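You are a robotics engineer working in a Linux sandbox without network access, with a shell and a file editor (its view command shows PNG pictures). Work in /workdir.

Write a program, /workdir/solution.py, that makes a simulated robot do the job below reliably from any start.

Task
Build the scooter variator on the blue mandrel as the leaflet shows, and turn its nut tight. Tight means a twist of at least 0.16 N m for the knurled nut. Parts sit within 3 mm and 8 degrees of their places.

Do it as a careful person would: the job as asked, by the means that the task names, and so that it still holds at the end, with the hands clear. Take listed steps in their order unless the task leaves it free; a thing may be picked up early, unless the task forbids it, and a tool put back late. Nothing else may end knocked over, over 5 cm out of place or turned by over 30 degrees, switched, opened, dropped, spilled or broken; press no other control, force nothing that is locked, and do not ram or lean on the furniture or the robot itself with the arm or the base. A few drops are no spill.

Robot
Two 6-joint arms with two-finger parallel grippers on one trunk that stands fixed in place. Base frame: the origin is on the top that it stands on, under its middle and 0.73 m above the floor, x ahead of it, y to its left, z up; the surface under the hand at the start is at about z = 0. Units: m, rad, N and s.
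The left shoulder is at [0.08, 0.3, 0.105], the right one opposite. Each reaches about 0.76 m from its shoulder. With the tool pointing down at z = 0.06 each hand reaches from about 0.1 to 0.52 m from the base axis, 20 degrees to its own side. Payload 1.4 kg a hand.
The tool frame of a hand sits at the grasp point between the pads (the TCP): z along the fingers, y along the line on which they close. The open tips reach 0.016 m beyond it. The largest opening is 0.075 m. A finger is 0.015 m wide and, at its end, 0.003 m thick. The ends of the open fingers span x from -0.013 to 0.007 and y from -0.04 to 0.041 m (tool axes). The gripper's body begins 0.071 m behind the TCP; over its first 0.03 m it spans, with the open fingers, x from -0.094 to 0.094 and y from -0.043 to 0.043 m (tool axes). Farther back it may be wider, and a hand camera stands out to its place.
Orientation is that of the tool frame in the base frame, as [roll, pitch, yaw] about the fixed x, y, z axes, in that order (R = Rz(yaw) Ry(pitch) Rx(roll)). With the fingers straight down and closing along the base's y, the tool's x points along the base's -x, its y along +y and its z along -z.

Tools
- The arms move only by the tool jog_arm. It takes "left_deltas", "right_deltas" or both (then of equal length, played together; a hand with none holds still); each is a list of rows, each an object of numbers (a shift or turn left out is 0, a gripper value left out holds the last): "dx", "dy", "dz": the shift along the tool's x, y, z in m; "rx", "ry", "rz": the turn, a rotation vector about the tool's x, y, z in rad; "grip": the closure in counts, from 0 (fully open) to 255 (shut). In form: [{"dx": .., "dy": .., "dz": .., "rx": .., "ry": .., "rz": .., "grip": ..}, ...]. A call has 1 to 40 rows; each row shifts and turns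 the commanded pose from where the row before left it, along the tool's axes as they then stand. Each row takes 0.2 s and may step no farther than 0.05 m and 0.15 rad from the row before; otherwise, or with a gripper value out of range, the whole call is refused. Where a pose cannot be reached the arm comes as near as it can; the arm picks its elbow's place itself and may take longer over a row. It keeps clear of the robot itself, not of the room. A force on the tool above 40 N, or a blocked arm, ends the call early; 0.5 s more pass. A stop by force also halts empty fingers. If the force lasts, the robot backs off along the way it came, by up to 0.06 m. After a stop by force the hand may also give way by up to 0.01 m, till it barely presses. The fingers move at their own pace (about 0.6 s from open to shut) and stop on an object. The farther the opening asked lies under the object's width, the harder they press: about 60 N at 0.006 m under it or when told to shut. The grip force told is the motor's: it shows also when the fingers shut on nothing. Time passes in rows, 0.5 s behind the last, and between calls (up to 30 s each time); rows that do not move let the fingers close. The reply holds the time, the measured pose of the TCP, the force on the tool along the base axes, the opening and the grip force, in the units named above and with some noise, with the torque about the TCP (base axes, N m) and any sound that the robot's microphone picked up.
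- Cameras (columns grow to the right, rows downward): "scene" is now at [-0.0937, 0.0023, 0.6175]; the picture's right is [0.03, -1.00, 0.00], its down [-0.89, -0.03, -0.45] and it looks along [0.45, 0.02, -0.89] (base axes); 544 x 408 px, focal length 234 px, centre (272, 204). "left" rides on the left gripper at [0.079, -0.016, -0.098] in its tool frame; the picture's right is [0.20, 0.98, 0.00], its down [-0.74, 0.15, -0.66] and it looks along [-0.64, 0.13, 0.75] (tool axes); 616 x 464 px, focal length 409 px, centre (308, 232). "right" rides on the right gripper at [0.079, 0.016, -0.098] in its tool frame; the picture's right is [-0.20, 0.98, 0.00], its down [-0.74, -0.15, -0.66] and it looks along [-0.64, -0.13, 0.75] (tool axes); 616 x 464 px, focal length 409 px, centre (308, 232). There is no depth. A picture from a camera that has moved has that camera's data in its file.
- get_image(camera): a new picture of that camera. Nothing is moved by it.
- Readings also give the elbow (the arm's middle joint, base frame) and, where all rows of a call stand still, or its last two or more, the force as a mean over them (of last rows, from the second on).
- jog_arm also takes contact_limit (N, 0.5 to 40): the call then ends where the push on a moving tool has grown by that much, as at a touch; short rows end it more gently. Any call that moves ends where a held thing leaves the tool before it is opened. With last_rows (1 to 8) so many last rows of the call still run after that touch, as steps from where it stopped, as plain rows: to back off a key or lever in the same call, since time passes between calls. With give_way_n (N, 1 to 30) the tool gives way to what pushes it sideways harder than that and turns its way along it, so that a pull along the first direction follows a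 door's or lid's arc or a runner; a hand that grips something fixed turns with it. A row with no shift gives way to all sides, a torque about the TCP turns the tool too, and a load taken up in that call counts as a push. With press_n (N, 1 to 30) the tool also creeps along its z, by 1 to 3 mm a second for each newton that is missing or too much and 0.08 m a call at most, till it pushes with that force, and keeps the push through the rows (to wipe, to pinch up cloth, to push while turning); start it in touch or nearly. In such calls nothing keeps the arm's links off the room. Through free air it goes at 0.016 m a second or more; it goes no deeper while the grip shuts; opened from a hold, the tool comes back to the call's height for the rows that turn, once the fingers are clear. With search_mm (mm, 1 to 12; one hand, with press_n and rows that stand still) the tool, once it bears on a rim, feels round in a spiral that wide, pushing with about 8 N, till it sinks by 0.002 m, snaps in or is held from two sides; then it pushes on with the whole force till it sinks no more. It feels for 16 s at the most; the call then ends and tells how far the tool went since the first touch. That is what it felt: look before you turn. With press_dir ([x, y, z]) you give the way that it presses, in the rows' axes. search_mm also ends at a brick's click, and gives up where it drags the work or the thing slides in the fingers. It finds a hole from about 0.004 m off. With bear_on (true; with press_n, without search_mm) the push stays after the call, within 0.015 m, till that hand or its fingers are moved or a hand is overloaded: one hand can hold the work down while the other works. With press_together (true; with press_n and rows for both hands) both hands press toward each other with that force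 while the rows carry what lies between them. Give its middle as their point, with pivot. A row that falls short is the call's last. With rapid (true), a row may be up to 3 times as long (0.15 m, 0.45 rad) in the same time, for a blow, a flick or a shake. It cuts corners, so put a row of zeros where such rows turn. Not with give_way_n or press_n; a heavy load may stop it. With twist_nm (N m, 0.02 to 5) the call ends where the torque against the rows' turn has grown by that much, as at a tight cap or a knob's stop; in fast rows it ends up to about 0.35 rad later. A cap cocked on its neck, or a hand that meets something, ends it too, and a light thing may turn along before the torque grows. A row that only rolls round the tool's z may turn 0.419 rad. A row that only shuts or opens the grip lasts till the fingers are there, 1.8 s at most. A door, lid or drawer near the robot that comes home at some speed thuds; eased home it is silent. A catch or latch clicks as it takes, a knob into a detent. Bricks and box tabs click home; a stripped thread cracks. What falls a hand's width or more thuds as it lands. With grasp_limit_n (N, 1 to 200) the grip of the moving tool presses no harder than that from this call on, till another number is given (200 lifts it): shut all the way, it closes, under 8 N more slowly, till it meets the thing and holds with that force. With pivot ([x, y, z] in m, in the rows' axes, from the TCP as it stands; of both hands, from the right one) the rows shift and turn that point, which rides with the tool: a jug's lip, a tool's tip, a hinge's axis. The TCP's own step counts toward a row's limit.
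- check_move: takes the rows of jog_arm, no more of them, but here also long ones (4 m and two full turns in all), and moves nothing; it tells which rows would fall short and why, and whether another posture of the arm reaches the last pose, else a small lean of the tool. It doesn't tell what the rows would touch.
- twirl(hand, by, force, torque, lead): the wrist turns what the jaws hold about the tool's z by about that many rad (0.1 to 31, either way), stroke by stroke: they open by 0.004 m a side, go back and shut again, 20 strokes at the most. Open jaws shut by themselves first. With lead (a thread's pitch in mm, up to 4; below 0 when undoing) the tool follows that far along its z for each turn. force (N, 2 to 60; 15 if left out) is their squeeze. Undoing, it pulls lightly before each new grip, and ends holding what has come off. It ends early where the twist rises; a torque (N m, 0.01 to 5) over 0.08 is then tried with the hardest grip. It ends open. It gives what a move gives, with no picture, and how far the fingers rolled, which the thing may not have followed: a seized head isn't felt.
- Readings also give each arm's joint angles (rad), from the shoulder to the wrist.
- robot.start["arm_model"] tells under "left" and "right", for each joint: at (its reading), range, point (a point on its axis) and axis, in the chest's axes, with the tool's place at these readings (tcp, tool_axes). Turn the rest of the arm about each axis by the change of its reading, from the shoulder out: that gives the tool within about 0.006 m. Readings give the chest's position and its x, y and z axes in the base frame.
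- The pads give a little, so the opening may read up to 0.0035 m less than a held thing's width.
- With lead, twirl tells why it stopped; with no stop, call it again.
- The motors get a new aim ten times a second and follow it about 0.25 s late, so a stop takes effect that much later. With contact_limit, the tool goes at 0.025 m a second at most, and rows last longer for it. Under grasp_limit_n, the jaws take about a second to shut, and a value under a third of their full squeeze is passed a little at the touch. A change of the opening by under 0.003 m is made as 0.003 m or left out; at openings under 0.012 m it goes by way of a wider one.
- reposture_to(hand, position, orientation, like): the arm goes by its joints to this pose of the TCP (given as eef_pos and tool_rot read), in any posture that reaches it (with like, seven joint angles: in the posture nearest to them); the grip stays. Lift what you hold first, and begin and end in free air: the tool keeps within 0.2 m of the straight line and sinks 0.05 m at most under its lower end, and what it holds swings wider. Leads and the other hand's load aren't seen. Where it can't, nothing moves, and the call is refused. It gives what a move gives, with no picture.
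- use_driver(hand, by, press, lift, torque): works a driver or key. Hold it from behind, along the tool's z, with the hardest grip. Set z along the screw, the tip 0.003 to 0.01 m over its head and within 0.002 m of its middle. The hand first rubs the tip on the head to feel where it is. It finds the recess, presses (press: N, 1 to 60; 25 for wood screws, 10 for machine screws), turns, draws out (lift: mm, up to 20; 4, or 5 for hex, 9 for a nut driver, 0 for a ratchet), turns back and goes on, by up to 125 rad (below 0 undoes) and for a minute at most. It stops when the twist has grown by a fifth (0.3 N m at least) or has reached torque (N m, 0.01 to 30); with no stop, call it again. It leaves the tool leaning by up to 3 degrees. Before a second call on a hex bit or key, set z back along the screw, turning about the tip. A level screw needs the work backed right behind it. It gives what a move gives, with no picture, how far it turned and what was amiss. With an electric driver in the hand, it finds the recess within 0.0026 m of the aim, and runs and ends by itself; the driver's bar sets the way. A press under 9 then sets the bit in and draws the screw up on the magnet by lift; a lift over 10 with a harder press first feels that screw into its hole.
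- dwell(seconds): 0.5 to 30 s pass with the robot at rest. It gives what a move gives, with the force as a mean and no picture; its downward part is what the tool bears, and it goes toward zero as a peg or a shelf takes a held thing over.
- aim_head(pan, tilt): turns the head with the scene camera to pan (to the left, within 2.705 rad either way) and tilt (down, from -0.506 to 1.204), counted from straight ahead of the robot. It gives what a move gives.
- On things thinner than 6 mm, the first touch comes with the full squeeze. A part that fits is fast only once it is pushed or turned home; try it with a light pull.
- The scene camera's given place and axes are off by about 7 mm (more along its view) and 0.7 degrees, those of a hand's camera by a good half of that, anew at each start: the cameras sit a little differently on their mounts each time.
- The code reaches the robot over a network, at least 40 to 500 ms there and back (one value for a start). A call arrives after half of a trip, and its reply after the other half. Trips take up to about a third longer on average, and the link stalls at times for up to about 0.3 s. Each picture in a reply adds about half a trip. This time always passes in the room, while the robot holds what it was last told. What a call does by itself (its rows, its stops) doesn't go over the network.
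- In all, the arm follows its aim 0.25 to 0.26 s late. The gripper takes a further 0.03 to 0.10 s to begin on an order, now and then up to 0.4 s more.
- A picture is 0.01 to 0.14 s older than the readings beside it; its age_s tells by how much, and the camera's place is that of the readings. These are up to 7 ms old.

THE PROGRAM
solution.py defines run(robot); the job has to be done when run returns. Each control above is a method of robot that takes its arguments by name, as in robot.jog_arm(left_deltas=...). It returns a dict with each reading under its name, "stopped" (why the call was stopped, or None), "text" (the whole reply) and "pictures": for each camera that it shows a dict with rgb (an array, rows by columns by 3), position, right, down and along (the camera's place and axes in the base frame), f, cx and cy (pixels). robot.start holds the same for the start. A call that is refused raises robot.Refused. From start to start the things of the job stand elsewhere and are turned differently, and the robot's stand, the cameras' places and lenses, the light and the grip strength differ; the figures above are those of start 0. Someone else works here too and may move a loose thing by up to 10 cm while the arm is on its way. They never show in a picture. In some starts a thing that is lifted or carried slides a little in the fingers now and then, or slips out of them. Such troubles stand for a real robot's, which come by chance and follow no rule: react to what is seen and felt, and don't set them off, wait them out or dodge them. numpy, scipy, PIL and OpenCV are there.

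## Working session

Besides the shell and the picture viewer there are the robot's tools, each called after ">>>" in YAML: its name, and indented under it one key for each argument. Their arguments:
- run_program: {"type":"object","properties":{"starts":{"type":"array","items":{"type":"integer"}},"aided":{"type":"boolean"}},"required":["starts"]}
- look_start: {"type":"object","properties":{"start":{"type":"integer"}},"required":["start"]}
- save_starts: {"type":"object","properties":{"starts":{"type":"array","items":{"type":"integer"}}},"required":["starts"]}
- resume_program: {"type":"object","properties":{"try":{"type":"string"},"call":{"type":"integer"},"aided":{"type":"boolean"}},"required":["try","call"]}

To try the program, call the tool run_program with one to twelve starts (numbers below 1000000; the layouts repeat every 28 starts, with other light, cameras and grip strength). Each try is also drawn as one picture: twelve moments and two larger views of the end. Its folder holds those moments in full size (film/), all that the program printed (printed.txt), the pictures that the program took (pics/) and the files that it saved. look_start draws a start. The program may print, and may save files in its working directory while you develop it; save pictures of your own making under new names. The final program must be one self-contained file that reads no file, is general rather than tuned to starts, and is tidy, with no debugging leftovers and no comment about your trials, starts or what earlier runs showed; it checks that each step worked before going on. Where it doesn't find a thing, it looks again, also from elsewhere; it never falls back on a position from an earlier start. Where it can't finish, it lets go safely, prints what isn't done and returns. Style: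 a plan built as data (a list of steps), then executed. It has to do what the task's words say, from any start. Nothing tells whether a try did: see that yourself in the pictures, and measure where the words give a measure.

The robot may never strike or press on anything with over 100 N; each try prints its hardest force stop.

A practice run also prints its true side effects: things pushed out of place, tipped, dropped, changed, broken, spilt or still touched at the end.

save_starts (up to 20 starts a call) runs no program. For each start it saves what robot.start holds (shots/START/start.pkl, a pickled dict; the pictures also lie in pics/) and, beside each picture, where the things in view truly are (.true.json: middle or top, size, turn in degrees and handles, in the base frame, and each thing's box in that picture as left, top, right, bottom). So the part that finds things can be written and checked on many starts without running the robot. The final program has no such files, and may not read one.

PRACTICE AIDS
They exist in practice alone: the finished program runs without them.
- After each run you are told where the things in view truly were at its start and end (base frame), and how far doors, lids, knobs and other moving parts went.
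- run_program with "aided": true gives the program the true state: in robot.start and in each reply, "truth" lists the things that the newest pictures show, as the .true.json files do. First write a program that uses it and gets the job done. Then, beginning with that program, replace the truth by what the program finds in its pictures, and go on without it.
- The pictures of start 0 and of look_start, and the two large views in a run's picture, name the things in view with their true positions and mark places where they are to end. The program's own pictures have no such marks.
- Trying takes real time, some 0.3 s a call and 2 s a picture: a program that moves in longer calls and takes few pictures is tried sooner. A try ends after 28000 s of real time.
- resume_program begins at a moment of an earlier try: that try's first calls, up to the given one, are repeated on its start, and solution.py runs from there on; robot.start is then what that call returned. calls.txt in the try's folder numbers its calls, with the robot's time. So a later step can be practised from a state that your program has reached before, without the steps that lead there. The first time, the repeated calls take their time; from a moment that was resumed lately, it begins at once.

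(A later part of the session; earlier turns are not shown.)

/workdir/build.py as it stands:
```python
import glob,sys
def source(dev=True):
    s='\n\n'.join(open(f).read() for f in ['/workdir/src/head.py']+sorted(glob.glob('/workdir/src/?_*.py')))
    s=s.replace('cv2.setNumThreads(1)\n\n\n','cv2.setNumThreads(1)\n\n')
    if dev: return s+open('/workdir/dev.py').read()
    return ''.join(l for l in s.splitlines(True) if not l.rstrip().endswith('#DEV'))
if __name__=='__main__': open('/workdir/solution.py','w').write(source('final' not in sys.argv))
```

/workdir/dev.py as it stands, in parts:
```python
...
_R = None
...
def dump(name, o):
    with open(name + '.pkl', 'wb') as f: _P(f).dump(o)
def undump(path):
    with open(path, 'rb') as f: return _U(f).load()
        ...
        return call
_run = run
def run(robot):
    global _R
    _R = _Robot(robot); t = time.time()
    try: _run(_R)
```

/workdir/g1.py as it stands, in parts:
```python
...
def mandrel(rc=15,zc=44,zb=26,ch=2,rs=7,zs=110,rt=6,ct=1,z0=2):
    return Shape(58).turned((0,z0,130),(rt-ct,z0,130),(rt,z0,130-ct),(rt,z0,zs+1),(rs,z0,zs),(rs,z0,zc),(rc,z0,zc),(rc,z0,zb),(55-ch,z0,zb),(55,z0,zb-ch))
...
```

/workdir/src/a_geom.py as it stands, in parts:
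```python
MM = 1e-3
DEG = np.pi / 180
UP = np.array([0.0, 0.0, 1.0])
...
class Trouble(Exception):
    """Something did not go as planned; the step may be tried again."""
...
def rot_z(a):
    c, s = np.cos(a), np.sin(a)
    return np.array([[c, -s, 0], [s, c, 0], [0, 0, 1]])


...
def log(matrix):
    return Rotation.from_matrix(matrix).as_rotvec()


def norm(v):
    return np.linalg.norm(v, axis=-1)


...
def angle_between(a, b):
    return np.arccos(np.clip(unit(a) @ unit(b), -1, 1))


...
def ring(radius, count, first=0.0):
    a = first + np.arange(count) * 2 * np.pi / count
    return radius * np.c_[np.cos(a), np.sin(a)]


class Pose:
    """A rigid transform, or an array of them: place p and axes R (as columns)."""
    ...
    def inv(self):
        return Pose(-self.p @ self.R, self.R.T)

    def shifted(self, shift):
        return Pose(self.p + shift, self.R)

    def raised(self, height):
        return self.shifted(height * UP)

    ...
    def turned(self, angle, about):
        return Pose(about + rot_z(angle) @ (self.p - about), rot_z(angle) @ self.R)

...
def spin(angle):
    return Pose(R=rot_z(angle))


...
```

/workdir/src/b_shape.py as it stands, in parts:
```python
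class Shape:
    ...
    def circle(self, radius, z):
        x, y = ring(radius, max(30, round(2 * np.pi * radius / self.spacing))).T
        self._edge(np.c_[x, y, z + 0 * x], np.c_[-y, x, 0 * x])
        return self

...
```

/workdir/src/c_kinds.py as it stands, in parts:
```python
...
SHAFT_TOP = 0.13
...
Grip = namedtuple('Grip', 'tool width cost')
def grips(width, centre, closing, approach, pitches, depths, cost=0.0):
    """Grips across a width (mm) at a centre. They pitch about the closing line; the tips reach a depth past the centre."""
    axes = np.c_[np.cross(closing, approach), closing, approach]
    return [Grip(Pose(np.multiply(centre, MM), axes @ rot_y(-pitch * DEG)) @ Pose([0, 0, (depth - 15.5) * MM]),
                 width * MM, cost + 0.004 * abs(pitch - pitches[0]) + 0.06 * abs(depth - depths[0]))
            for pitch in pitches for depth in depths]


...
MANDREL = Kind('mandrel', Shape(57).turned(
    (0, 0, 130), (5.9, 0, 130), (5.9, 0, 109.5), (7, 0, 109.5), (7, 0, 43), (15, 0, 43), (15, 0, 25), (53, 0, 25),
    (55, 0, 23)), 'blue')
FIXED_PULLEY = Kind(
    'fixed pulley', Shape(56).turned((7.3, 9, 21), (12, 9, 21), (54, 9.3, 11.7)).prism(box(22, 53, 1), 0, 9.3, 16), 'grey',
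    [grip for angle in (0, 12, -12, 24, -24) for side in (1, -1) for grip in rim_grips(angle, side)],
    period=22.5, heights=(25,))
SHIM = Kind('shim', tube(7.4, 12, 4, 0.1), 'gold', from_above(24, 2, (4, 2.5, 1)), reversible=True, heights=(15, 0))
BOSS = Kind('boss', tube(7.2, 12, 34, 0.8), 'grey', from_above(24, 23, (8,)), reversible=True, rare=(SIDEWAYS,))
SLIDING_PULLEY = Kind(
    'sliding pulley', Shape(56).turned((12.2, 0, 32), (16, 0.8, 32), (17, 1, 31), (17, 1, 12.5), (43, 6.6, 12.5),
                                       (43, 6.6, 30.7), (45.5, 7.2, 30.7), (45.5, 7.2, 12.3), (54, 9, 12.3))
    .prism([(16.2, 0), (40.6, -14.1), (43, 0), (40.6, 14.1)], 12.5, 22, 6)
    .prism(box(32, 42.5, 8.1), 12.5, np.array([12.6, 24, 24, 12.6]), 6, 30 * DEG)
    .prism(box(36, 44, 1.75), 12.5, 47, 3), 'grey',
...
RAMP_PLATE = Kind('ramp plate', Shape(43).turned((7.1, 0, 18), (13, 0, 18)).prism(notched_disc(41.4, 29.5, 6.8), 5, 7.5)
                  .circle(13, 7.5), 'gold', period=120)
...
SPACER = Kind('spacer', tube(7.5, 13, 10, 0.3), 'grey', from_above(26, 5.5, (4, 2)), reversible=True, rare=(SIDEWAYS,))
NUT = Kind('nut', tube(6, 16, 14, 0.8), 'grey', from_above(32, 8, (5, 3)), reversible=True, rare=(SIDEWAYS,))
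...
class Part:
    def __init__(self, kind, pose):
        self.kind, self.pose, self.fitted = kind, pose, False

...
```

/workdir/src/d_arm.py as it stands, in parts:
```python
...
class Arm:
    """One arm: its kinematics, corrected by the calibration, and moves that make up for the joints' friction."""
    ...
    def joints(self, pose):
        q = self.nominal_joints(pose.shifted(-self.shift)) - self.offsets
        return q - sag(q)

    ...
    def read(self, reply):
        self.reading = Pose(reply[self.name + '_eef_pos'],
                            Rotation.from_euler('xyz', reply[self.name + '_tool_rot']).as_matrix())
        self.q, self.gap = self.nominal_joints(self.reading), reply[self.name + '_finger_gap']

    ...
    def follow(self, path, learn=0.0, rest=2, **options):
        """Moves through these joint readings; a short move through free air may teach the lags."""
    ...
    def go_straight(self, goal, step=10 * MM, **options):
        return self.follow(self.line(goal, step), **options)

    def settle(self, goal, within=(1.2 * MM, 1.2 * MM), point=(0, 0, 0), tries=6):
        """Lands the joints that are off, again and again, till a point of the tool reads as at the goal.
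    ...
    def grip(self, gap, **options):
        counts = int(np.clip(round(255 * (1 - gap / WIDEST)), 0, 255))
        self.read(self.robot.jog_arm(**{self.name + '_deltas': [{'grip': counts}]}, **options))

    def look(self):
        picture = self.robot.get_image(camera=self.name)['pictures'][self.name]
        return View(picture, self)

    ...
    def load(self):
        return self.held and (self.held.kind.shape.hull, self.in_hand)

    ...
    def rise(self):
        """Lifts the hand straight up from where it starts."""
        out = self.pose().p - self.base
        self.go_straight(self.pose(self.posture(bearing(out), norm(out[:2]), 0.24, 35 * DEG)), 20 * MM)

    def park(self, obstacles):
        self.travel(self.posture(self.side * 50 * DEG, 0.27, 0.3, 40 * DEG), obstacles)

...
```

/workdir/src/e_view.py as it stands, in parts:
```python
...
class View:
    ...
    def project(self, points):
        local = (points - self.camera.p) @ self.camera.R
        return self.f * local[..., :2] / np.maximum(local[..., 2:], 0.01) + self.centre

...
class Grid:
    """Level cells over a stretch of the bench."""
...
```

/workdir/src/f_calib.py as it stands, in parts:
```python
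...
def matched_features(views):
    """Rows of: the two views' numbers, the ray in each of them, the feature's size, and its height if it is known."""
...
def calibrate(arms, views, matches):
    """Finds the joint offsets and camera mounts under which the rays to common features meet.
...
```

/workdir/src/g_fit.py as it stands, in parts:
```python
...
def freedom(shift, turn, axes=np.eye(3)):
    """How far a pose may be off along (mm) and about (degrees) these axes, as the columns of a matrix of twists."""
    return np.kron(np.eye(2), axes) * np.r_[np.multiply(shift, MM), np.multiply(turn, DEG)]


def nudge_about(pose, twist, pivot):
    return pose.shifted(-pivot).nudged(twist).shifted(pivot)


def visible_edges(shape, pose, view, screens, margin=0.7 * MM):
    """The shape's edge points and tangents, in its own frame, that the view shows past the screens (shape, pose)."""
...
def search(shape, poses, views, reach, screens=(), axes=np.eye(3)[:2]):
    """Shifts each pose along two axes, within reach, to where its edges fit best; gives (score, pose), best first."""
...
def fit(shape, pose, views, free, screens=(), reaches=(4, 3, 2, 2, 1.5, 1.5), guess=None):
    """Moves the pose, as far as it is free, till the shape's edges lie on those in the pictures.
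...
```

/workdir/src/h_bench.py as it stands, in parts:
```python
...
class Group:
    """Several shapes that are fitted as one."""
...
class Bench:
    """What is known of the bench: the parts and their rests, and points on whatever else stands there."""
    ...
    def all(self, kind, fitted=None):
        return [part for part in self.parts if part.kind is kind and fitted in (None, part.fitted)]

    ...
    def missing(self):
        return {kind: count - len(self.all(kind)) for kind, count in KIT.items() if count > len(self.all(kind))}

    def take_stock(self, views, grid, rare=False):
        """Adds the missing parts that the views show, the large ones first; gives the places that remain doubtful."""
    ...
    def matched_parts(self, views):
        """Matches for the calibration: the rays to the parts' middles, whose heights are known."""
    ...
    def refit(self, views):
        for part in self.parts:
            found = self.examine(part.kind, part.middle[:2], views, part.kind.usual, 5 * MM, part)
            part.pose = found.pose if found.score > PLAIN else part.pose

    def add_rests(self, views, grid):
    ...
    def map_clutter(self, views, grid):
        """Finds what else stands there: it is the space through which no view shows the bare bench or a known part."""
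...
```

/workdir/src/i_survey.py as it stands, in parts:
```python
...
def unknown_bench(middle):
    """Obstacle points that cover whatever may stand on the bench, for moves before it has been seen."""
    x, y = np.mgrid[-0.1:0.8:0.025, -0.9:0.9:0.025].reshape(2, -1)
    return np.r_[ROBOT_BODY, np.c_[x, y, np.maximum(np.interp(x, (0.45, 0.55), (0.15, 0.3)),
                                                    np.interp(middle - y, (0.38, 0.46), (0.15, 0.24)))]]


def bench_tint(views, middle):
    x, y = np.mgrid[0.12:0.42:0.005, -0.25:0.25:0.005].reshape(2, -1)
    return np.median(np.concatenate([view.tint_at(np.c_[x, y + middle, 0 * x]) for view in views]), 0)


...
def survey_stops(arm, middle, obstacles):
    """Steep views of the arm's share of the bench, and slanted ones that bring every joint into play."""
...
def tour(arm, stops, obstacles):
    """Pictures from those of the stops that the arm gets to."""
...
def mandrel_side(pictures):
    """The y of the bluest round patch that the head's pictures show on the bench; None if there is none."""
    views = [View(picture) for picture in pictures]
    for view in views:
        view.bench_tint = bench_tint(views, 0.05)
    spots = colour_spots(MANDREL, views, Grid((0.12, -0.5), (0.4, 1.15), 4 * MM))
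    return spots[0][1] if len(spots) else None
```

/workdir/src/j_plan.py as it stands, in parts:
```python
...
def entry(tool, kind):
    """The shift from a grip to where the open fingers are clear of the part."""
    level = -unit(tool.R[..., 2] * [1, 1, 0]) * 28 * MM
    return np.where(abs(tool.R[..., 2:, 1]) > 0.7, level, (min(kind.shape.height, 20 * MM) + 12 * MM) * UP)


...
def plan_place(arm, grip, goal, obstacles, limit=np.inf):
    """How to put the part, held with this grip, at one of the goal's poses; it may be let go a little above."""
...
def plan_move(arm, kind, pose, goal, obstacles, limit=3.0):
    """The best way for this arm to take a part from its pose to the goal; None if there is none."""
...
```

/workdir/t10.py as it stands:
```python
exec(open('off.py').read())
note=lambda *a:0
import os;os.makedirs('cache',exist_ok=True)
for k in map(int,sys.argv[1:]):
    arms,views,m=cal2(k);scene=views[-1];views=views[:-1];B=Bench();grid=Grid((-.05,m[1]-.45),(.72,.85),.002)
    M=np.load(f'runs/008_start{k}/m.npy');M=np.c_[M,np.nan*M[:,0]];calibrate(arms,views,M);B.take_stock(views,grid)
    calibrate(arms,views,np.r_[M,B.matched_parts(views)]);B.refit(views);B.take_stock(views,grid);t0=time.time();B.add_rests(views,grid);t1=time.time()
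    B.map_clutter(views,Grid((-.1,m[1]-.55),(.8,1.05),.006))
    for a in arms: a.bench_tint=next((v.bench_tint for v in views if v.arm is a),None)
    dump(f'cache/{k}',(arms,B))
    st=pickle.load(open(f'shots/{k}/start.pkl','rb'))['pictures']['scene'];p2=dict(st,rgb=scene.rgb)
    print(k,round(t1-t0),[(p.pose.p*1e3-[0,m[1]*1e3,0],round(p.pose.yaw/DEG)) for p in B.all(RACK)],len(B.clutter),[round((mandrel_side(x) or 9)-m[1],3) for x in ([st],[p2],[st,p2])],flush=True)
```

```bash
cd /workdir; cat > src/k_job.py <<'E'
# ---------------------------------------------------------------- the job

SEATS = {FIXED_PULLEY: 0.034, SHIM: 0.055, BOSS: 0.059, SLIDING_PULLEY: 0.055, RAMP_PLATE: 0.088, SPACER: 0.106, NUT: 0.116}


class Lost(Trouble):
    """A part is not where it was thought to be."""

    def __init__(self, part, what):
        super().__init__(f'the {part.kind.name} {what}')
        self.part = part


def alike(kind, poses):
    """All the poses that look like these."""
    both = Pose.stack(poses)[:, None] @ kind.likenesses
    return Pose(both.p.reshape(-1, 3), both.R.reshape(-1, 3, 3))


def nearest_alike(kind, poses, pose):
    """The pose that looks like one of these and differs least from the given one."""
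    options = alike(kind, poses)
    best = options[np.argmin(norm(options.p - pose.p)[:] * 30 - (options.R * pose.R).sum((1, 2)))]
    return best if kind.period else best @ spin(log(best.R.T @ pose.R)[2])


class Job:
    def __init__(self, robot):
        self.robot, self.bench = robot, Bench()
        self.arms = self.left, self.right = Arm(robot, 'left'), Arm(robot, 'right')
        self.mandrel = self.surveyed = None

    # ------------------------------------------------ finding things

    def survey(self):
        """Calibrates the arms, finds all the parts and maps the rest of the bench."""
        guess = mandrel_side([self.robot.start['pictures']['scene']])
        for arm in self.arms:
            arm.rise()
            arm.grip(0)
            arm.park(unknown_bench(guess or 0.0))
        if cached(self): return  #DEV
        middle = mandrel_side([self.robot.start['pictures']['scene'],
                               self.robot.get_image(camera='scene')['pictures']['scene']]) or 0.2
        views, obstacles = [], unknown_bench(middle)
        for arm in self.arms:
            own = tour(arm, survey_stops(arm, middle, obstacles), obstacles)
            arm.park(obstacles)
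            arm.bench_tint = bench_tint(own, middle) if own else None
            for view in own:
                view.bench_tint = arm.bench_tint
            views += own
        grid, matches = Grid((-0.05, middle - 0.45), (0.72, 0.85), 2 * MM), matched_features(views)
        calibrate(self.arms, views, matches)
        self.bench.take_stock(views, grid)
        calibrate(self.arms, views, np.r_[matches, self.bench.matched_parts(views)])
        self.bench.refit(views)
        self.bench.take_stock(views, grid, rare=True)
        if self.bench.missing():
            raise Trouble('not found: ' + ', '.join(kind.name for kind in self.bench.missing()))
        self.bench.add_rests(views, grid)
        self.bench.map_clutter(views, Grid((-0.1, middle - 0.55), (0.8, 1.05), 6 * MM))
        dump('cache', (self.arms, self.bench))  #DEV
        self.begin()

    def begin(self):
        self.mandrel, = self.bench.all(MANDREL)
        self.mandrel.fitted, self.surveyed = True, Pose(self.mandrel.pose.p * [1, 1, 0])
        self.mandrel.pose = self.surveyed

    def stack(self):
        return [part for part in self.bench.parts if part.fitted]

    def see_part(self, part, view):
        """Corrects a loose part's pose from a close picture."""
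        shape, screens = part.kind.shape, self.bench.screens(part)
        turns = np.array([0, -1, 1]) * min(10 * DEG, 3 * MM / shape.radius)
        start = search(shape, [part.pose.turned(turn, part.middle) for turn in turns], [view], 6 * MM, screens)[0][1]
        found = fit(shape, start, [view], freedom((3, 3, 0.8), (0.4, 0.4, 10)), screens)
        show('part', view, part, found, screens)  #DEV
        if found.score < 0.3:
            raise Lost(part, 'is no longer in its place')
        part.pose = found.pose

    def see_hold(self, arm, view, first=False):
        """Corrects the pose of the held part in the hand."""
        part, shape = arm.held, arm.held.kind.shape
        guess = view.tool @ arm.in_hand
        sideways = part.kind is FIXED_PULLEY
        free = freedom((3, 3 if sideways else 0.4, 3), (8, 8, 8) if sideways else (2.5, 8, 2.5), view.tool.R)
        found = fit(shape, guess, [view], free, reaches=(6, 4, 3, 2, 2, 1.5))
        if first or found.score < 0.8 * part.score:
            axis = view.tool.R[:, 0 if sideways else 1]
            poses = [nudge_about(guess, np.r_[0, 0, 0, axis * turn * DEG], view.tool([0, 0, 0.011]))
                     for turn in np.arange(-4, 5) * (3 if sideways else 6)]
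            fits = [fit(shape, pose, [view], free, reaches=(6, 4, 3, 2, 2, 1.5))
                    for _, pose in search(shape, poses, [view], 5 * MM, axes=view.tool.R.T[::2])[:3]]
            found = max(fits + [found], key=lambda found: found.score)
        show('hold', view, part, found, (), guess)  #DEV
        if found.score < 0.25:
            raise Trouble(f'the {part.kind.name} is not seen in the hand')
        part.pose, part.score, arm.in_hand = found.pose, found.score, view.tool.inv() @ found.pose

    def see_stack(self, view):
        """Moves the mandrel and all that is on it to where this picture has them."""
        held, base = view.arm.held, self.mandrel.pose
        group = Group([(part.kind.shape, base.inv() @ part.pose) for part in self.stack()])
        screens = [(held.kind.shape, held.pose)] if held else []
        start = search(group, [base], [view], 4 * MM, screens)[0][1]
        found = fit(group, start, [view], freedom((1.5, 1.5, 1), (0.25, 0.25, 0)), screens, guess=self.surveyed)
        show('stack', view, group, found, screens, self.surveyed)  #DEV
        if found.score < 0.2:
            raise Trouble('the mandrel is not seen')
        for part in self.stack():
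            part.pose = found.pose @ base.inv() @ part.pose

    # ------------------------------------------------ handling things

    def travel(self, arm, tool):
        arm.travel(arm.joints(tool), self.bench.obstacles(arm.held))

    def pick(self, arm, part, plan):
        kind, width, tool = part.kind, plan.grip.width, plan.pick.tool
        on_part, outside = part.pose.inv() @ tool, entry(tool, kind)
        arm.grip(width + OPENING)
        self.travel(arm, tool.shifted(outside))
        for _ in range(3):
            arm.settle(tool.shifted(outside), point=(0, 0, 0.012))
            self.see_part(part, arm.look())
            tool = part.pose @ on_part
            error = tool.shifted(outside) - arm.pose()
            if norm(error[:2]) < 2 * MM and norm(error[3:]) < 3 * DEG:
                break
        arm.go_straight(tool, 8 * MM, learn=0.3)
        if norm((tool - arm.pose())[:3]) > 1.5 * MM:
            arm.go_straight(tool)
        note('at grip', (tool - arm.pose()) * 1e3)  #DEV
        if norm((tool - arm.pose())[:3]) > 4 * MM:
            arm.go_straight(tool.shifted(outside))
            raise Trouble(f'something is in the way at the {kind.name}')
        arm.grip(0)
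        arm.held, arm.in_hand = part, arm.pose().inv() @ part.pose
        arm.in_hand.p[1] = on_part.inv().p[1] + (arm.in_hand.R - on_part.R.T)[1] @ -on_part.p
        note('gap', arm.gap * 1e3, width * 1e3)  #DEV
        arm.go_straight(arm.pose().raised(35 * MM), 7 * MM, learn=0.5)
        if not width - 5 * MM < arm.gap < width + 4 * MM:
            raise Lost(part, 'was missed')
        self.see_hold(arm, arm.look(), first=True)

    def seats(self, kind):
        return [self.mandrel.pose @ Pose(SEATS[kind] * UP)]

    def goal(self, kind):
        return Goal(alike(kind, self.seats(kind)), SHAFT_TOP + 7 * MM - SEATS[kind])

    def aim(self, arm, tool, lift, within):
        """Brings the held part over its seat, by pictures that show both; gives the tool's pose at the seat."""
        kind = arm.held.kind
        for _ in range(5):
            middle = arm.in_hand(kind.shape.middle)
            arm.settle(tool.raised(lift), within, middle)
            view, wanted = arm.look(), tool @ arm.in_hand
            self.see_hold(arm, view)
            self.see_stack(view)
            seat = nearest_alike(kind, self.seats(kind), wanted)
            tool, error = seat @ arm.in_hand.inv(), seat(kind.shape.middle) - arm.held.middle
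            error, askew = error @ rot_z(-arm.side * arm.q[0]), norm((seat - arm.held.pose)[3:])
            note('aim', error * 1e3 + lift * 1e3 * UP, round(askew / DEG, 1))  #DEV
            if (abs(error[:2]) < within).all() and askew < 2 * DEG:
                break
        return tool

    def lower(self, arm, tool, heights):
        """Lowers the tool through these heights, feeling round where it is held up; gives the height that it gets to."""
        for height in heights:
            arm.go_straight(tool.raised(height), 5 * MM)
            for radius in (1.0, 2.0, 3.0):
                short = (arm.pose().p - tool.p)[2] - height
                note('lower', round(height * 1e3), (arm.pose() - tool.raised(height)) * 1e3)  #DEV
                if short < 3 * MM:
                    break
                press = tool.raised(max(height, height + short - 5 * MM))
                arm.follow([arm.joints(press.shifted([*xy, 0])) for xy in ring(radius * MM, 8)])
            else:
                break
            tool = tool.shifted((arm.pose().p - tool.p) * [0.5, 0.5, 0])
        return (arm.pose().p - tool.p)[2]

    def let_go(self, arm, lift):
        """Opens the fingers and takes them away."""
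        part, tool = arm.held, arm.pose()
        arm.grip(arm.gap + LET_GO + 2 * MM)
        arm.held = None
        if part.kind is FIXED_PULLEY:
            arm.go_straight(tool.shifted(entry(tool, part.kind)), 7 * MM)
        arm.go_straight(arm.pose().raised(lift), 12 * MM)

    def put_on(self, kind):
        """Takes a part that goes over the shaft and lowers it to its seat."""
        arm, (part,), goal = self.left, self.bench.all(kind), self.goal(kind)
        plan = plan_move(arm, kind, part.pose, goal, self.bench.obstacles(part))
        if not plan:
            raise Trouble(f'no grip on the {kind.name}')
        note('plan', kind.name, kind.grips.index(plan.grip), round(plan.cost, 2), plan.place.spare, arm.joints(plan.pick.tool), arm.joints(plan.place.tool))  #DEV
        self.pick(arm, part, plan)
        place = plan_place(arm, Grip(arm.in_hand.inv(), plan.grip.width, 0), goal, self.bench.obstacles(part))
        if not place.tool:
            raise Trouble(f'the {kind.name} is held askew')
        self.travel(arm, place.tool.raised(goal.lift + 4 * MM))
        tool = self.aim(arm, place.tool, goal.lift, (0.8 * MM, 0.6 * MM))
        top = SHAFT_TOP - SEATS[kind] - (9 * MM if kind is FIXED_PULLEY else 0)
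        height = self.lower(arm, tool, [*np.arange(top - 6 * MM, place.spare + 3 * MM, -9 * MM), place.spare])
        note('lowered', height * 1e3, place.spare * 1e3)  #DEV
        if height > top - 3 * MM:
            raise Trouble(f'the {kind.name} does not go over the shaft')
        wanted = tool @ arm.in_hand
        self.let_go(arm, goal.lift - height + 10 * MM)
        part.pose, part.fitted = wanted, True
        self.see_stack(arm.look())
E
cat > src/z_plan.py <<'E'
# ---------------------------------------------------------------- the plan

Step = namedtuple('Step', 'name action arguments')

PLAN = [
    Step('find the parts', Job.survey, ()),
    Step('put on the fixed pulley', Job.put_on, (FIXED_PULLEY,)),
    Step('put on the shim', Job.put_on, (SHIM,)),
    Step('put on the boss', Job.put_on, (BOSS,)),
    Step('put on the sliding pulley', Job.put_on, (SLIDING_PULLEY,)),
]


def run(robot):
    job = Job(robot)
    for number, step in enumerate(PLAN):
        job = checkpoint(job, number)  #DEV
        if job is None: return  #DEV
        if number < job.first: continue  #DEV
        try:
            step.action(job, *step.arguments)
        except Trouble as trouble:
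            print(f'{step.name}: {trouble}')
            return
E
python - <<'E'
s=open('/workdir/dev.py').read()
s=s.replace("_run = run\n",'''import json, glob
CFG = json.load(open('/workdir/cfg.json')) if os.path.exists('/workdir/cfg.json') else {}
def start_number(): return int(os.getcwd().split('start')[-1].split('_')[0])
def cached(job):
    path = f'/workdir/cache/{start_number()}.pkl'
    if not CFG.get('cache') or not os.path.exists(path): return False
    arms, job.bench = undump(path)
    for a, b in zip(job.arms, arms): a.offsets, a.shift, a.mount, a.bench_tint = b.offsets, b.shift, b.mount, b.bench_tint
    job.begin()
    return True
def checkpoint(job, number):
    if number == 0:
        job.first = 0
        if CFG.get('resume'):
            job = undump('/workdir/runs/' + CFG['resume']); _R.n = job.calls
            for a in job.arms: a.read(_R.start) if 'left_eef_pos' in _R.start else 0
    elif number > job.first:
        job.first, job.calls = number, _R.n; dump(f'job{number}_call{_R.n}', job)
    if number >= job.first: note('=====', number, PLAN[number].name)
    return None if number > CFG.get('last', 99) else job
def overlay(view, shape, pose, screens=(), zoom=300, pad=14):
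    uv = view.project(pose(shape.hull.corners)); lo = np.clip(uv.min(0) - pad, 0, view.size - 30).astype(int); hi = np.clip(uv.max(0) + pad, lo + 30, view.size).astype(int)
    im = view.rgb[lo[1]:hi[1], lo[0]:hi[0], ::-1]; im = (255 * (im / max(120, np.percentile(im, 99.5))).clip(0, 1) ** .7).astype(np.uint8); z = zoom / max(im.shape[:2]); im = cv2.resize(im, None, fx=z, fy=z, interpolation=cv2.INTER_CUBIC)
    for u in (view.project(pose(visible_edges(shape, pose, view, screens)[0])) - lo + .5) * z - .5: cv2.circle(im, tuple(np.round(u * 4).astype(int)), 3, (255, 0, 255), -1, cv2.LINE_AA, 2)
    return im[::-1, ::-1].copy()
def show(tag, view, thing, found, screens=(), before=None):
    shape = thing.kind.shape if hasattr(thing, 'kind') else thing; before = before or thing.pose; name = thing.kind.name if hasattr(thing, 'kind') else ''
    d = np.r_[(found.pose(shape.middle) - before(shape.middle)) * 1e3, (found.pose - before)[3:] / DEG]
    if tag == 'hold': d = np.r_[d[:3] @ view.tool.R, d[3:] @ view.tool.R]
    note(tag, name, round(found.score, 2), found.count, d)
    if not _R: return
    os.makedirs('ov', exist_ok=True); im = overlay(view, shape, found.pose, screens, 380); cv2.putText(im, f'{_R.n} {tag} {found.score:.2f}', (3, 14), 0, .5, (0, 255, 255)); cv2.imwrite(f'ov/{_R.n:04d}_{tag}.jpg', im)
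    if CFG.get('views'): dump(f'ov/{_R.n:04d}_{tag}', (view, thing if name else None, found.pose, before))
    for t in (_R.truth or []) if name and tag != 'stack' else []:
        if name in t['name'] and 'rest' not in t['name'] and norm(found.pose(shape.middle) - t['centre']) < .03: note('   truth', (found.pose(shape.middle) - t['centre']) * 1e3, 'tilt', t['tilt'], round(angle_between(found.pose.R[:, 2], UP) / DEG, 1), 'yaw', t['yaw'], round(found.pose.yaw / DEG, 1))
_run = run
''')
s=s.replace("    finally: note('cpu'","    except Exception:\n        import traceback; note(traceback.format_exc()); raise\n    finally: note('cpu'")
open('/workdir/dev.py','w').write(s)
s=open('/workdir/src/c_kinds.py').read()
s=s.replace("self.kind, self.pose, self.fitted = kind, pose, False","self.kind, self.pose, self.fitted, self.score = kind, pose, False, 0.0")
open('/workdir/src/c_kinds.py','w').write(s)
E
timeout 500 python t10.py 0 2 5 8 9 11 > a.txt 2>&1 & timeout 500 python t10.py 13 15 17 22 23 27 > b.txt 2>&1; wait; cat a.txt b.txt
```

```text
0 3 [(array([ 198.4, -185.9,   -3.6]), 90)] 14397 [np.float64(-0.009), np.float64(-0.009), np.float64(-0.009)]
2 3 [(array([ 251.4, -185.3,   -3.1]), 90)] 12598 [np.float64(-0.009), np.float64(-0.009), np.float64(-0.009)]
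5 3 [(array([ 247.8, -185.3,   -1.2]), 90)] 12075 [np.float64(-0.003), np.float64(-0.003), np.float64(-0.003)]
8 3 [(array([ 201.6, -183. ,   -1.3]), 88)] 14624 [np.float64(0.008), np.float64(0.008), np.float64(0.008)]
9 3 [(array([ 244.6, -203.7,   -0.7]), 88)] 11994 [np.float64(0.0), np.float64(0.0), np.float64(0.0)]
11 3 [(array([ 230. , -202.9,    0.2]), 92)] 12942 [np.float64(-0.007), np.float64(-0.011), np.float64(-0.011)]
13 3 [(array([ 248.2, -175.3,   -1. ]), 90)] 12248 [np.float64(-0.001), np.float64(-0.001), np.float64(-0.001)]
15 3 [(array([ 248.7, -181.7,   -1.1]), 91)] 11951 [np.float64(0.002), np.float64(0.002), np.float64(0.002)]
17 3 [(array([ 247.9, -168.7,   -0.8]), 90)] 12127 [np.float64(-0.009), np.float64(-0.009), np.float64(-0.009)]
22 3 [(array([ 248.4, -162.9,   -1.6]), 90)] 12259 [np.float64(0.002), np.float64(0.002), np.float64(0.002)]
23 3 [(array([ 245.5, -182.3,   -3.1]), 91)] 12457 [np.float64(-0.001), np.float64(-0.001), np.float64(-0.001)]
27 3 [(array([ 243.7, -129.1,   -2.4]), 89)] 12711 [np.float64(-0.001), np.float64(-0.001), np.float64(-0.001)]
```

```bash
cd /workdir && ls -la . src cache && wc -l src/*.py dev.py off.py build.py && cat src/head.py src/a_geom.py src/b_shape.py
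```

```text
.:
total 324
drwxr-xr-x  9 agent agent  4096 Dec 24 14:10 .
drwxr-xr-x 22 root  root   4096 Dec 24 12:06 ..
-rw-r--r--  1 agent agent   655 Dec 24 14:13 a.txt
-rw-r--r--  1 agent agent   666 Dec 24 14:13 b.txt
-rw-r--r--  1 agent agent  4295 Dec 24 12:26 ba.py
-rw-r--r--  1 agent agent 28448 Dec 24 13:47 back0.npy
-rw-r--r--  1 agent agent 30208 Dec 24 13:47 back13.npy
-rw-r--r--  1 agent agent  1844 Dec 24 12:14 base0.py
-rw-r--r--  1 agent agent  3377 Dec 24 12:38 base1.py
-rw-r--r--  1 agent agent   454 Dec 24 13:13 build.py
drwxr-xr-x  2 agent agent  4096 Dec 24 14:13 cache
-rw-r--r--  1 agent agent  1843 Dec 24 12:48 cal0.py
-rw-r--r--  1 agent agent  4959 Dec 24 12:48 calib_dev.py
-rw-r--r--  1 agent agent  2556 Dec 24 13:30 col.py
-rw-r--r--  1 agent agent  5034 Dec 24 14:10 dev.py
-rw-r--r--  1 agent agent  6692 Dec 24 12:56 explore6.py
-rw-r--r--  1 agent agent  3778 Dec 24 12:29 fit1.py
-rw-r--r--  1 agent agent   475 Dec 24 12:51 g1.py
-rw-r--r--  1 agent agent  1130 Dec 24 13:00 g2.py
-rw-r--r--  1 agent agent  1110 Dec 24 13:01 g3.py
-rw-r--r--  1 agent agent  1503 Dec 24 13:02 g4.py
-rw-r--r--  1 agent agent   991 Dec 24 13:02 g5.py
-rw-r--r--  1 agent agent   964 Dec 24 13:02 g6.py
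-rw-r--r--  1 agent agent  2993 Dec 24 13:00 geo.py
-rw-r--r--  1 agent agent  1483 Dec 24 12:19 kin.py
-rw-r--r--  1 agent agent  1135 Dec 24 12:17 mont.py
-rw-r--r--  1 agent agent  2998 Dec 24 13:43 off.py
drwxr-xr-x  2 agent agent  4096 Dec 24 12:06 pics
-rw-r--r--  1 agent agent   546 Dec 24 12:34 pics.py
-rw-r--r--  1 agent agent  3120 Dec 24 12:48 prof.py
drwxr-xr-x 25 agent agent  4096 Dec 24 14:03 runs
drwxr-xr-x 30 agent agent  4096 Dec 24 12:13 shots
-rw-r--r--  1 agent agent 60101 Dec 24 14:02 solution.py
drwxr-xr-x  2 agent agent  4096 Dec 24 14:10 src
drwxr-xr-x  3 agent agent  4096 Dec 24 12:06 start0
-rw-r--r--  1 agent agent   433 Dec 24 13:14 t1.py
-rw-r--r--  1 agent agent   976 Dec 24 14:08 t10.py
-rw-r--r--  1 agent agent   377 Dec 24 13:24 t2.py
-rw-r--r--  1 agent agent  1211 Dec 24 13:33 t3.py
-rw-r--r--  1 agent agent   902 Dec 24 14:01 t4.py
-rw-r--r--  1 agent agent  1872 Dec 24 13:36 t5.py
-rw-r--r--  1 agent agent  1588 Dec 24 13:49 t6.py
-rw-r--r--  1 agent agent  1116 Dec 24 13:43 t7.py
-rw-r--r--  1 agent agent  4233 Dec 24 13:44 t8.py
-rw-r--r--  1 agent agent  1767 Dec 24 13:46 t9.py
drwxr-xr-x  2 agent agent  4096 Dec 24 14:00 v
-rw-r--r--  1 agent agent  2696 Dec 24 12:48 x0.pkl
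-rw-r--r--  1 agent agent  4237 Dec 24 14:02 z_survey.py

cache:
total 3696
drwxr-xr-x 2 agent agent   4096 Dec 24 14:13 .
drwxr-xr-x 9 agent agent   4096 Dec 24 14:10 ..
-rw-r--r-- 1 agent agent 353639 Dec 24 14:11 0.pkl
-rw-r--r-- 1 agent agent 318719 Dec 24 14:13 11.pkl
-rw-r--r-- 1 agent agent 302063 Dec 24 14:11 13.pkl
-rw-r--r-- 1 agent agent 294935 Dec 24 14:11 15.pkl
-rw-r--r-- 1 agent agent 299159 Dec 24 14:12 17.pkl
-rw-r--r-- 1 agent agent 310463 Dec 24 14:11 2.pkl
-rw-r--r-- 1 agent agent 302327 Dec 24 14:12 22.pkl
-rw-r--r-- 1 agent agent 307079 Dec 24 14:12 23.pkl
-rw-r--r-- 1 agent agent 313175 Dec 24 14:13 27.pkl
-rw-r--r-- 1 agent agent 297911 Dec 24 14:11 5.pkl
-rw-r--r-- 1 agent agent 359087 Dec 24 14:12 8.pkl
-rw-r--r-- 1 agent agent 295967 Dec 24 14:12 9.pkl

src:
total 108
drwxr-xr-x 2 agent agent  4096 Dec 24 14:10 .
drwxr-xr-x 9 agent agent  4096 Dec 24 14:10 ..
-rw-r--r-- 1 agent agent  3514 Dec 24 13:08 a_geom.py
-rw-r--r-- 1 agent agent  6917 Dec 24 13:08 b_shape.py
-rw-r--r-- 1 agent agent  6176 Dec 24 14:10 c_kinds.py
-rw-r--r-- 1 agent agent 14540 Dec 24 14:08 d_arm.py
-rw-r--r-- 1 agent agent  7139 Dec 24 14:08 e_view.py
-rw-r--r-- 1 agent agent  4859 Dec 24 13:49 f_calib.py
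-rw-r--r-- 1 agent agent  5143 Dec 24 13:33 g_fit.py
-rw-r--r-- 1 agent agent 10860 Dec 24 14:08 h_bench.py
-rw-r--r-- 1 agent agent   692 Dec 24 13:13 head.py
-rw-r--r-- 1 agent agent  3147 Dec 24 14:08 i_survey.py
-rw-r--r-- 1 agent agent  4017 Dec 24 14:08 j_plan.py
-rw-r--r-- 1 agent agent 11003 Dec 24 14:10 k_job.py
-rw-r--r-- 1 agent agent   785 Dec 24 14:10 z_plan.py
  133 src/a_geom.py
  132 src/b_shape.py
  107 src/c_kinds.py
  267 src/d_arm.py
  136 src/e_view.py
   81 src/f_calib.py
   91 src/g_fit.py
  186 src/h_bench.py
   19 src/head.py
   59 src/i_survey.py
   84 src/j_plan.py
  219 src/k_job.py
   24 src/z_plan.py
   81 dev.py
   52 off.py
    7 build.py
 1678 total
"""Builds the scooter variator on its mandrel and turns the nut tight.

The hand cameras first survey the bench; their pictures calibrate the arms, map the obstacles and show the parts.
The steps of PLAN then follow one another. Each is steered and checked by fitting the parts' edges to new pictures.
The left arm builds; the right arm fetches what the left one cannot take.
"""
import itertools
import os  #DEV
os.environ["OPENBLAS_NUM_THREADS"] = "1"  #DEV
from collections import namedtuple

import cv2
import numpy as np
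from scipy import ndimage
from scipy.sparse import coo_matrix
from scipy.spatial import ConvexHull
from scipy.spatial.transform import Rotation

cv2.setNumThreads(1)
MM = 1e-3
DEG = np.pi / 180
UP = np.array([0.0, 0.0, 1.0])
DOWN = np.diag([-1.0, 1.0, -1.0])


class Trouble(Exception):
    """Something did not go as planned; the step may be tried again."""


# ---------------------------------------------------------------- geometry

def rot_x(a):
    c, s = np.cos(a), np.sin(a)
    return np.array([[1, 0, 0], [0, c, -s], [0, s, c]])


def rot_y(a):
    c, s = np.cos(a), np.sin(a)
    return np.array([[c, 0, s], [0, 1, 0], [-s, 0, c]])


def rot_z(a):
    c, s = np.cos(a), np.sin(a)
    return np.array([[c, -s, 0], [s, c, 0], [0, 0, 1]])


def exp(vector):
    return cv2.Rodrigues(np.array(vector, float))[0]


def log(matrix):
    return Rotation.from_matrix(matrix).as_rotvec()


def norm(v):
    return np.linalg.norm(v, axis=-1)


def unit(v):
    return v / (norm(v)[..., None] + 1e-12)


def wrap(angle, period=2 * np.pi):
    return (angle + period / 2) % period - period / 2


def angle_between(a, b):
    return np.arccos(np.clip(unit(a) @ unit(b), -1, 1))


def bearing(v):
    return np.arctan2(v[..., 1], v[..., 0])


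def ring(radius, count, first=0.0):
    a = first + np.arange(count) * 2 * np.pi / count
    return radius * np.c_[np.cos(a), np.sin(a)]


class Pose:
    """A rigid transform, or an array of them: place p and axes R (as columns)."""

    def __init__(self, p=(0, 0, 0), R=np.eye(3)):
        self.p, self.R = np.array(p, float), np.array(R, float)

    @staticmethod
    def stack(poses):
        return Pose([pose.p for pose in poses], [pose.R for pose in poses])

    def __getitem__(self, index):
        return Pose(self.p[index], self.R[index])

    def __matmul__(self, other):
        return Pose(self.p + (self.R @ other.p[..., None])[..., 0], self.R @ other.R)

    def __call__(self, points):
        return np.asarray(points) @ self.R.T + self.p

    def __sub__(self, other):
        return np.r_[self.p - other.p, log(self.R @ other.R.T)]

    def inv(self):
        return Pose(-self.p @ self.R, self.R.T)

    def shifted(self, shift):
        return Pose(self.p + shift, self.R)

    def raised(self, height):
        return self.shifted(height * UP)

    def nudged(self, twist):
        return Pose(self.p + twist[:3], exp(twist[3:]) @ self.R)

    def turned(self, angle, about):
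        return Pose(about + rot_z(angle) @ (self.p - about), rot_z(angle) @ self.R)

    @property
    def yaw(self):
        return bearing(self.R[..., 0])


def spin(angle):
    return Pose(R=rot_z(angle))


class Hull:
    """A convex solid round some corners, which are given in mm."""

    def __init__(self, *corners):
        self.corners = np.concatenate(corners) * MM
        self.planes = np.unique(ConvexHull(self.corners).equations.round(6), axis=0)

    def heights(self, points):
        return points @ self.planes[:, :3].T + self.planes[:, 3]

    def distance(self, points):
        return self.heights(points).max(1).min(initial=1.0)

    def hides(self, points, eye, margin):
        at_eye, at_points = self.heights(eye) - margin, self.heights(points) - margin
        crossing = at_eye / (at_eye - at_points + 1e-12)
        enter = np.where(at_points < at_eye, crossing, 0).max(1)
        leave = np.where(at_points < at_eye, 1, np.minimum(crossing, 1)).min(1)
        return enter < leave


def block(x, y, z):
    return np.array(list(itertools.product(x, y, z)), float)


def drum(radius, z, x=0.0, sides=12):
    return np.array([(x + a, b, c) for a, b in ring(radius / np.cos(np.pi / sides), sides) for c in z])
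class Shape:
    """A solid that lies between a lower and an upper height map, with its sharp edges.

    It is built from turned profiles and prisms that are given in mm; it works in m.
    """

    CELL = 0.25

    def __init__(self, reach):
        self.reach = reach
        self.grid = np.arange(-reach, reach + self.CELL, self.CELL, dtype=np.float32)
        self.low = np.full((len(self.grid),) * 2, 1e3, np.float32)
        self.high = -self.low
        self.points, self.tangents = np.zeros((0, 3)), np.zeros((0, 3))
        self.flanks = []
        self.spacing = max(0.9, reach / 25)

    def _fill(self, inside, low, high):
        inside = cv2.erode(inside.astype(np.uint8), np.ones((3, 3))) > 0
        self.low = np.where(inside, np.minimum(self.low, low), self.low).astype(np.float32)
        self.high = np.where(inside, np.maximum(self.high, high), self.high).astype(np.float32)

    def _edge(self, points, tangents):
        self.points = np.r_[self.points, points * MM]
        self.tangents = np.r_[self.tangents, unit(tangents) + 0 * points]

    def _line(self, a, b):
        a, b = np.array(a, float), np.array(b, float)
        count = max(1, round(norm(b - a) / self.spacing))
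        self._edge(a + (b - a) * ((np.arange(count) + 0.5) / count)[:, None], b - a)

    def circle(self, radius, z):
        x, y = ring(radius, max(30, round(2 * np.pi * radius / self.spacing))).T
        self._edge(np.c_[x, y, z + 0 * x], np.c_[-y, x, 0 * x])
        return self

    def turned(self, *profile):
        """Adds a solid of revolution; the profile lists (radius, lower z, upper z) from the inside out."""
        radius, low, high = np.array(profile, float).T
        r = np.hypot(self.grid[:, None], self.grid)
        self._fill((r >= radius[0]) & (r <= radius[-1]), np.interp(r, radius, low), np.interp(r, radius, high))
        for z, outward in ((low, -1), (high, 1)):
            steps = np.c_[np.diff(radius), np.diff(z)]
            slope = np.r_[outward * np.pi / 2, bearing(steps), -outward * np.pi / 2]
            moves = np.r_[True, norm(steps) > 0, True]
            for k in np.flatnonzero(moves[:-1]):
                following = slope[k + 1 + np.argmax(moves[k + 1:])]
                if radius[k] > 0 and abs(following - slope[k]) > 0.4:
                    self.circle(radius[k], z[k])
            self.flanks += [(radius[k], z[k], z[k + 1]) for k in range(len(steps))
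                            if steps[k, 0] == 0 and outward * steps[k, 1] < 0]
        self.flanks.append((radius[-1], low[-1], high[-1]))
        return self

    def prism(self, outline, low, high, turns=1, first=0.0):
        """Adds copies round the z axis of an upright prism; its faces may slope (one height per corner)."""
        outline = np.array(outline, float)
        low, high = low + 0 * outline[:, 0], high + 0 * outline[:, 0]
        for turn in range(turns):
            xy = outline @ rot_z(first + 2 * np.pi * turn / turns)[:2, :2].T
            inside = np.zeros(self.low.shape, np.uint8)
            cv2.fillPoly(inside, [np.round((xy[:, ::-1] + self.reach) / self.CELL * 16).astype(np.int32)], 1, shift=4)
            planes = np.linalg.lstsq(np.c_[xy, np.ones(len(xy))], np.c_[low, high], rcond=None)[0].T
            self._fill(inside, *(a * self.grid[:, None] + b * self.grid + c for a, b, c in planes))
            for k in range(len(xy)):
                for z in (low, high):
                    self._line([*xy[k - 1], z[k - 1]], [*xy[k], z[k]])
                if angle_between(xy[k - 1] - xy[k - 2], xy[k] - xy[k - 1]) > 0.5:
                    self._line([*xy[k - 1], low[k - 1]], [*xy[k - 1], high[k - 1]])
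        return self

    def done(self):
        """Derives the solid's size, its middle, a hull round it and points all over its skin."""
        self.radius, self.height = norm(self.points[:, :2]).max(), self.points[:, 2].max()
        self.middle = self.height / 2 * UP
        self.hull = Hull(drum(self.radius / MM, (0, self.height / MM)))
        every = max(6, self.reach // 4)
        z = np.arange(0.5, self.height / MM, every * self.CELL)
        solid = (self.low[::every, ::every, None] < z) & (z < self.high[::every, ::every, None])
        i, j, k = np.nonzero(solid & ~ndimage.binary_erosion(solid))
        self.skin = np.r_[self.points, np.c_[self.grid[i * every], self.grid[j * every], z[k]] * MM]
        return self

    def contains(self, points):
        mm = points / MM
        cell = np.clip(((mm[..., :2] + self.reach) / self.CELL + 0.5).astype(int), 0, len(self.grid) - 1)
        i, j = cell[..., 0], cell[..., 1]
        return (mm[..., 2] > self.low[i, j] + 0.3) & (mm[..., 2] < self.high[i, j] - 0.3)

    def hides(self, points, eye):
        """Tells which points this solid hides from the eye; all in its own frame."""
        hidden = self.hull.hides(points, eye, 0.0)
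        points = points[hidden]
        rays = unit(eye - points)
        size = np.hypot(self.radius, self.height / 2)
        nearest = ((self.middle - points) * rays).sum(1)
        begin = np.maximum(nearest - size, 0.8 * MM)
        along = begin[:, None] + (nearest + size - begin)[:, None] * np.linspace(0, 1, 64) ** 1.5
        hidden[hidden] = self.contains(points[:, None] + along[..., None] * rays[:, None]).any(1)
        return hidden

    def outline(self, eye):
        """The edge points and tangents that are seen from the eye, with the silhouettes of round flanks."""
        points, tangents = [self.points], [self.tangents]
        for radius, a, b in self.flanks:
            if norm(eye[:2]) > 1.3 * radius * MM and abs(b - a) > 2:
                z = np.arange(min(a, b) + 0.7, max(a, b) - 0.3, self.spacing)
                for side in (-1, 1):
                    at = bearing(eye) + side * np.arccos(radius * MM / norm(eye[:2]))
                    points.append(np.c_[radius * np.cos(at) + 0 * z, radius * np.sin(at) + 0 * z, z] * MM)
                    tangents.append(np.tile(UP, (len(z), 1)))
        points, tangents = np.concatenate(points), np.concatenate(tangents)
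        seen = ~self.hides(points, eye)
        return points[seen], tangents[seen]


def box(x0, x1, half_width):
    return [(x0, -half_width), (x1, -half_width), (x1, half_width), (x0, half_width)]


def slotted(x0, x1, half_width, slot_from, half_slot):
    return [(x0, -half_width), (x1, -half_width), (x1, -half_slot), (slot_from, -half_slot),
            (slot_from, half_slot), (x1, half_slot), (x1, half_width), (x0, half_width)]


def notched_disc(radius, notch_from, half_notch):
    outline = []
    for k in range(3):
        arc = np.linspace(np.arcsin(half_notch / radius), 2 * np.pi / 3 - np.arcsin(half_notch / radius), 20)
        corners = [(notch_from, -half_notch), (notch_from, half_notch), *(radius * np.c_[np.cos(arc), np.sin(arc)])]
        outline += list(np.array(corners) @ rot_z(2 * np.pi * k / 3)[:2, :2].T)
    return outline
```

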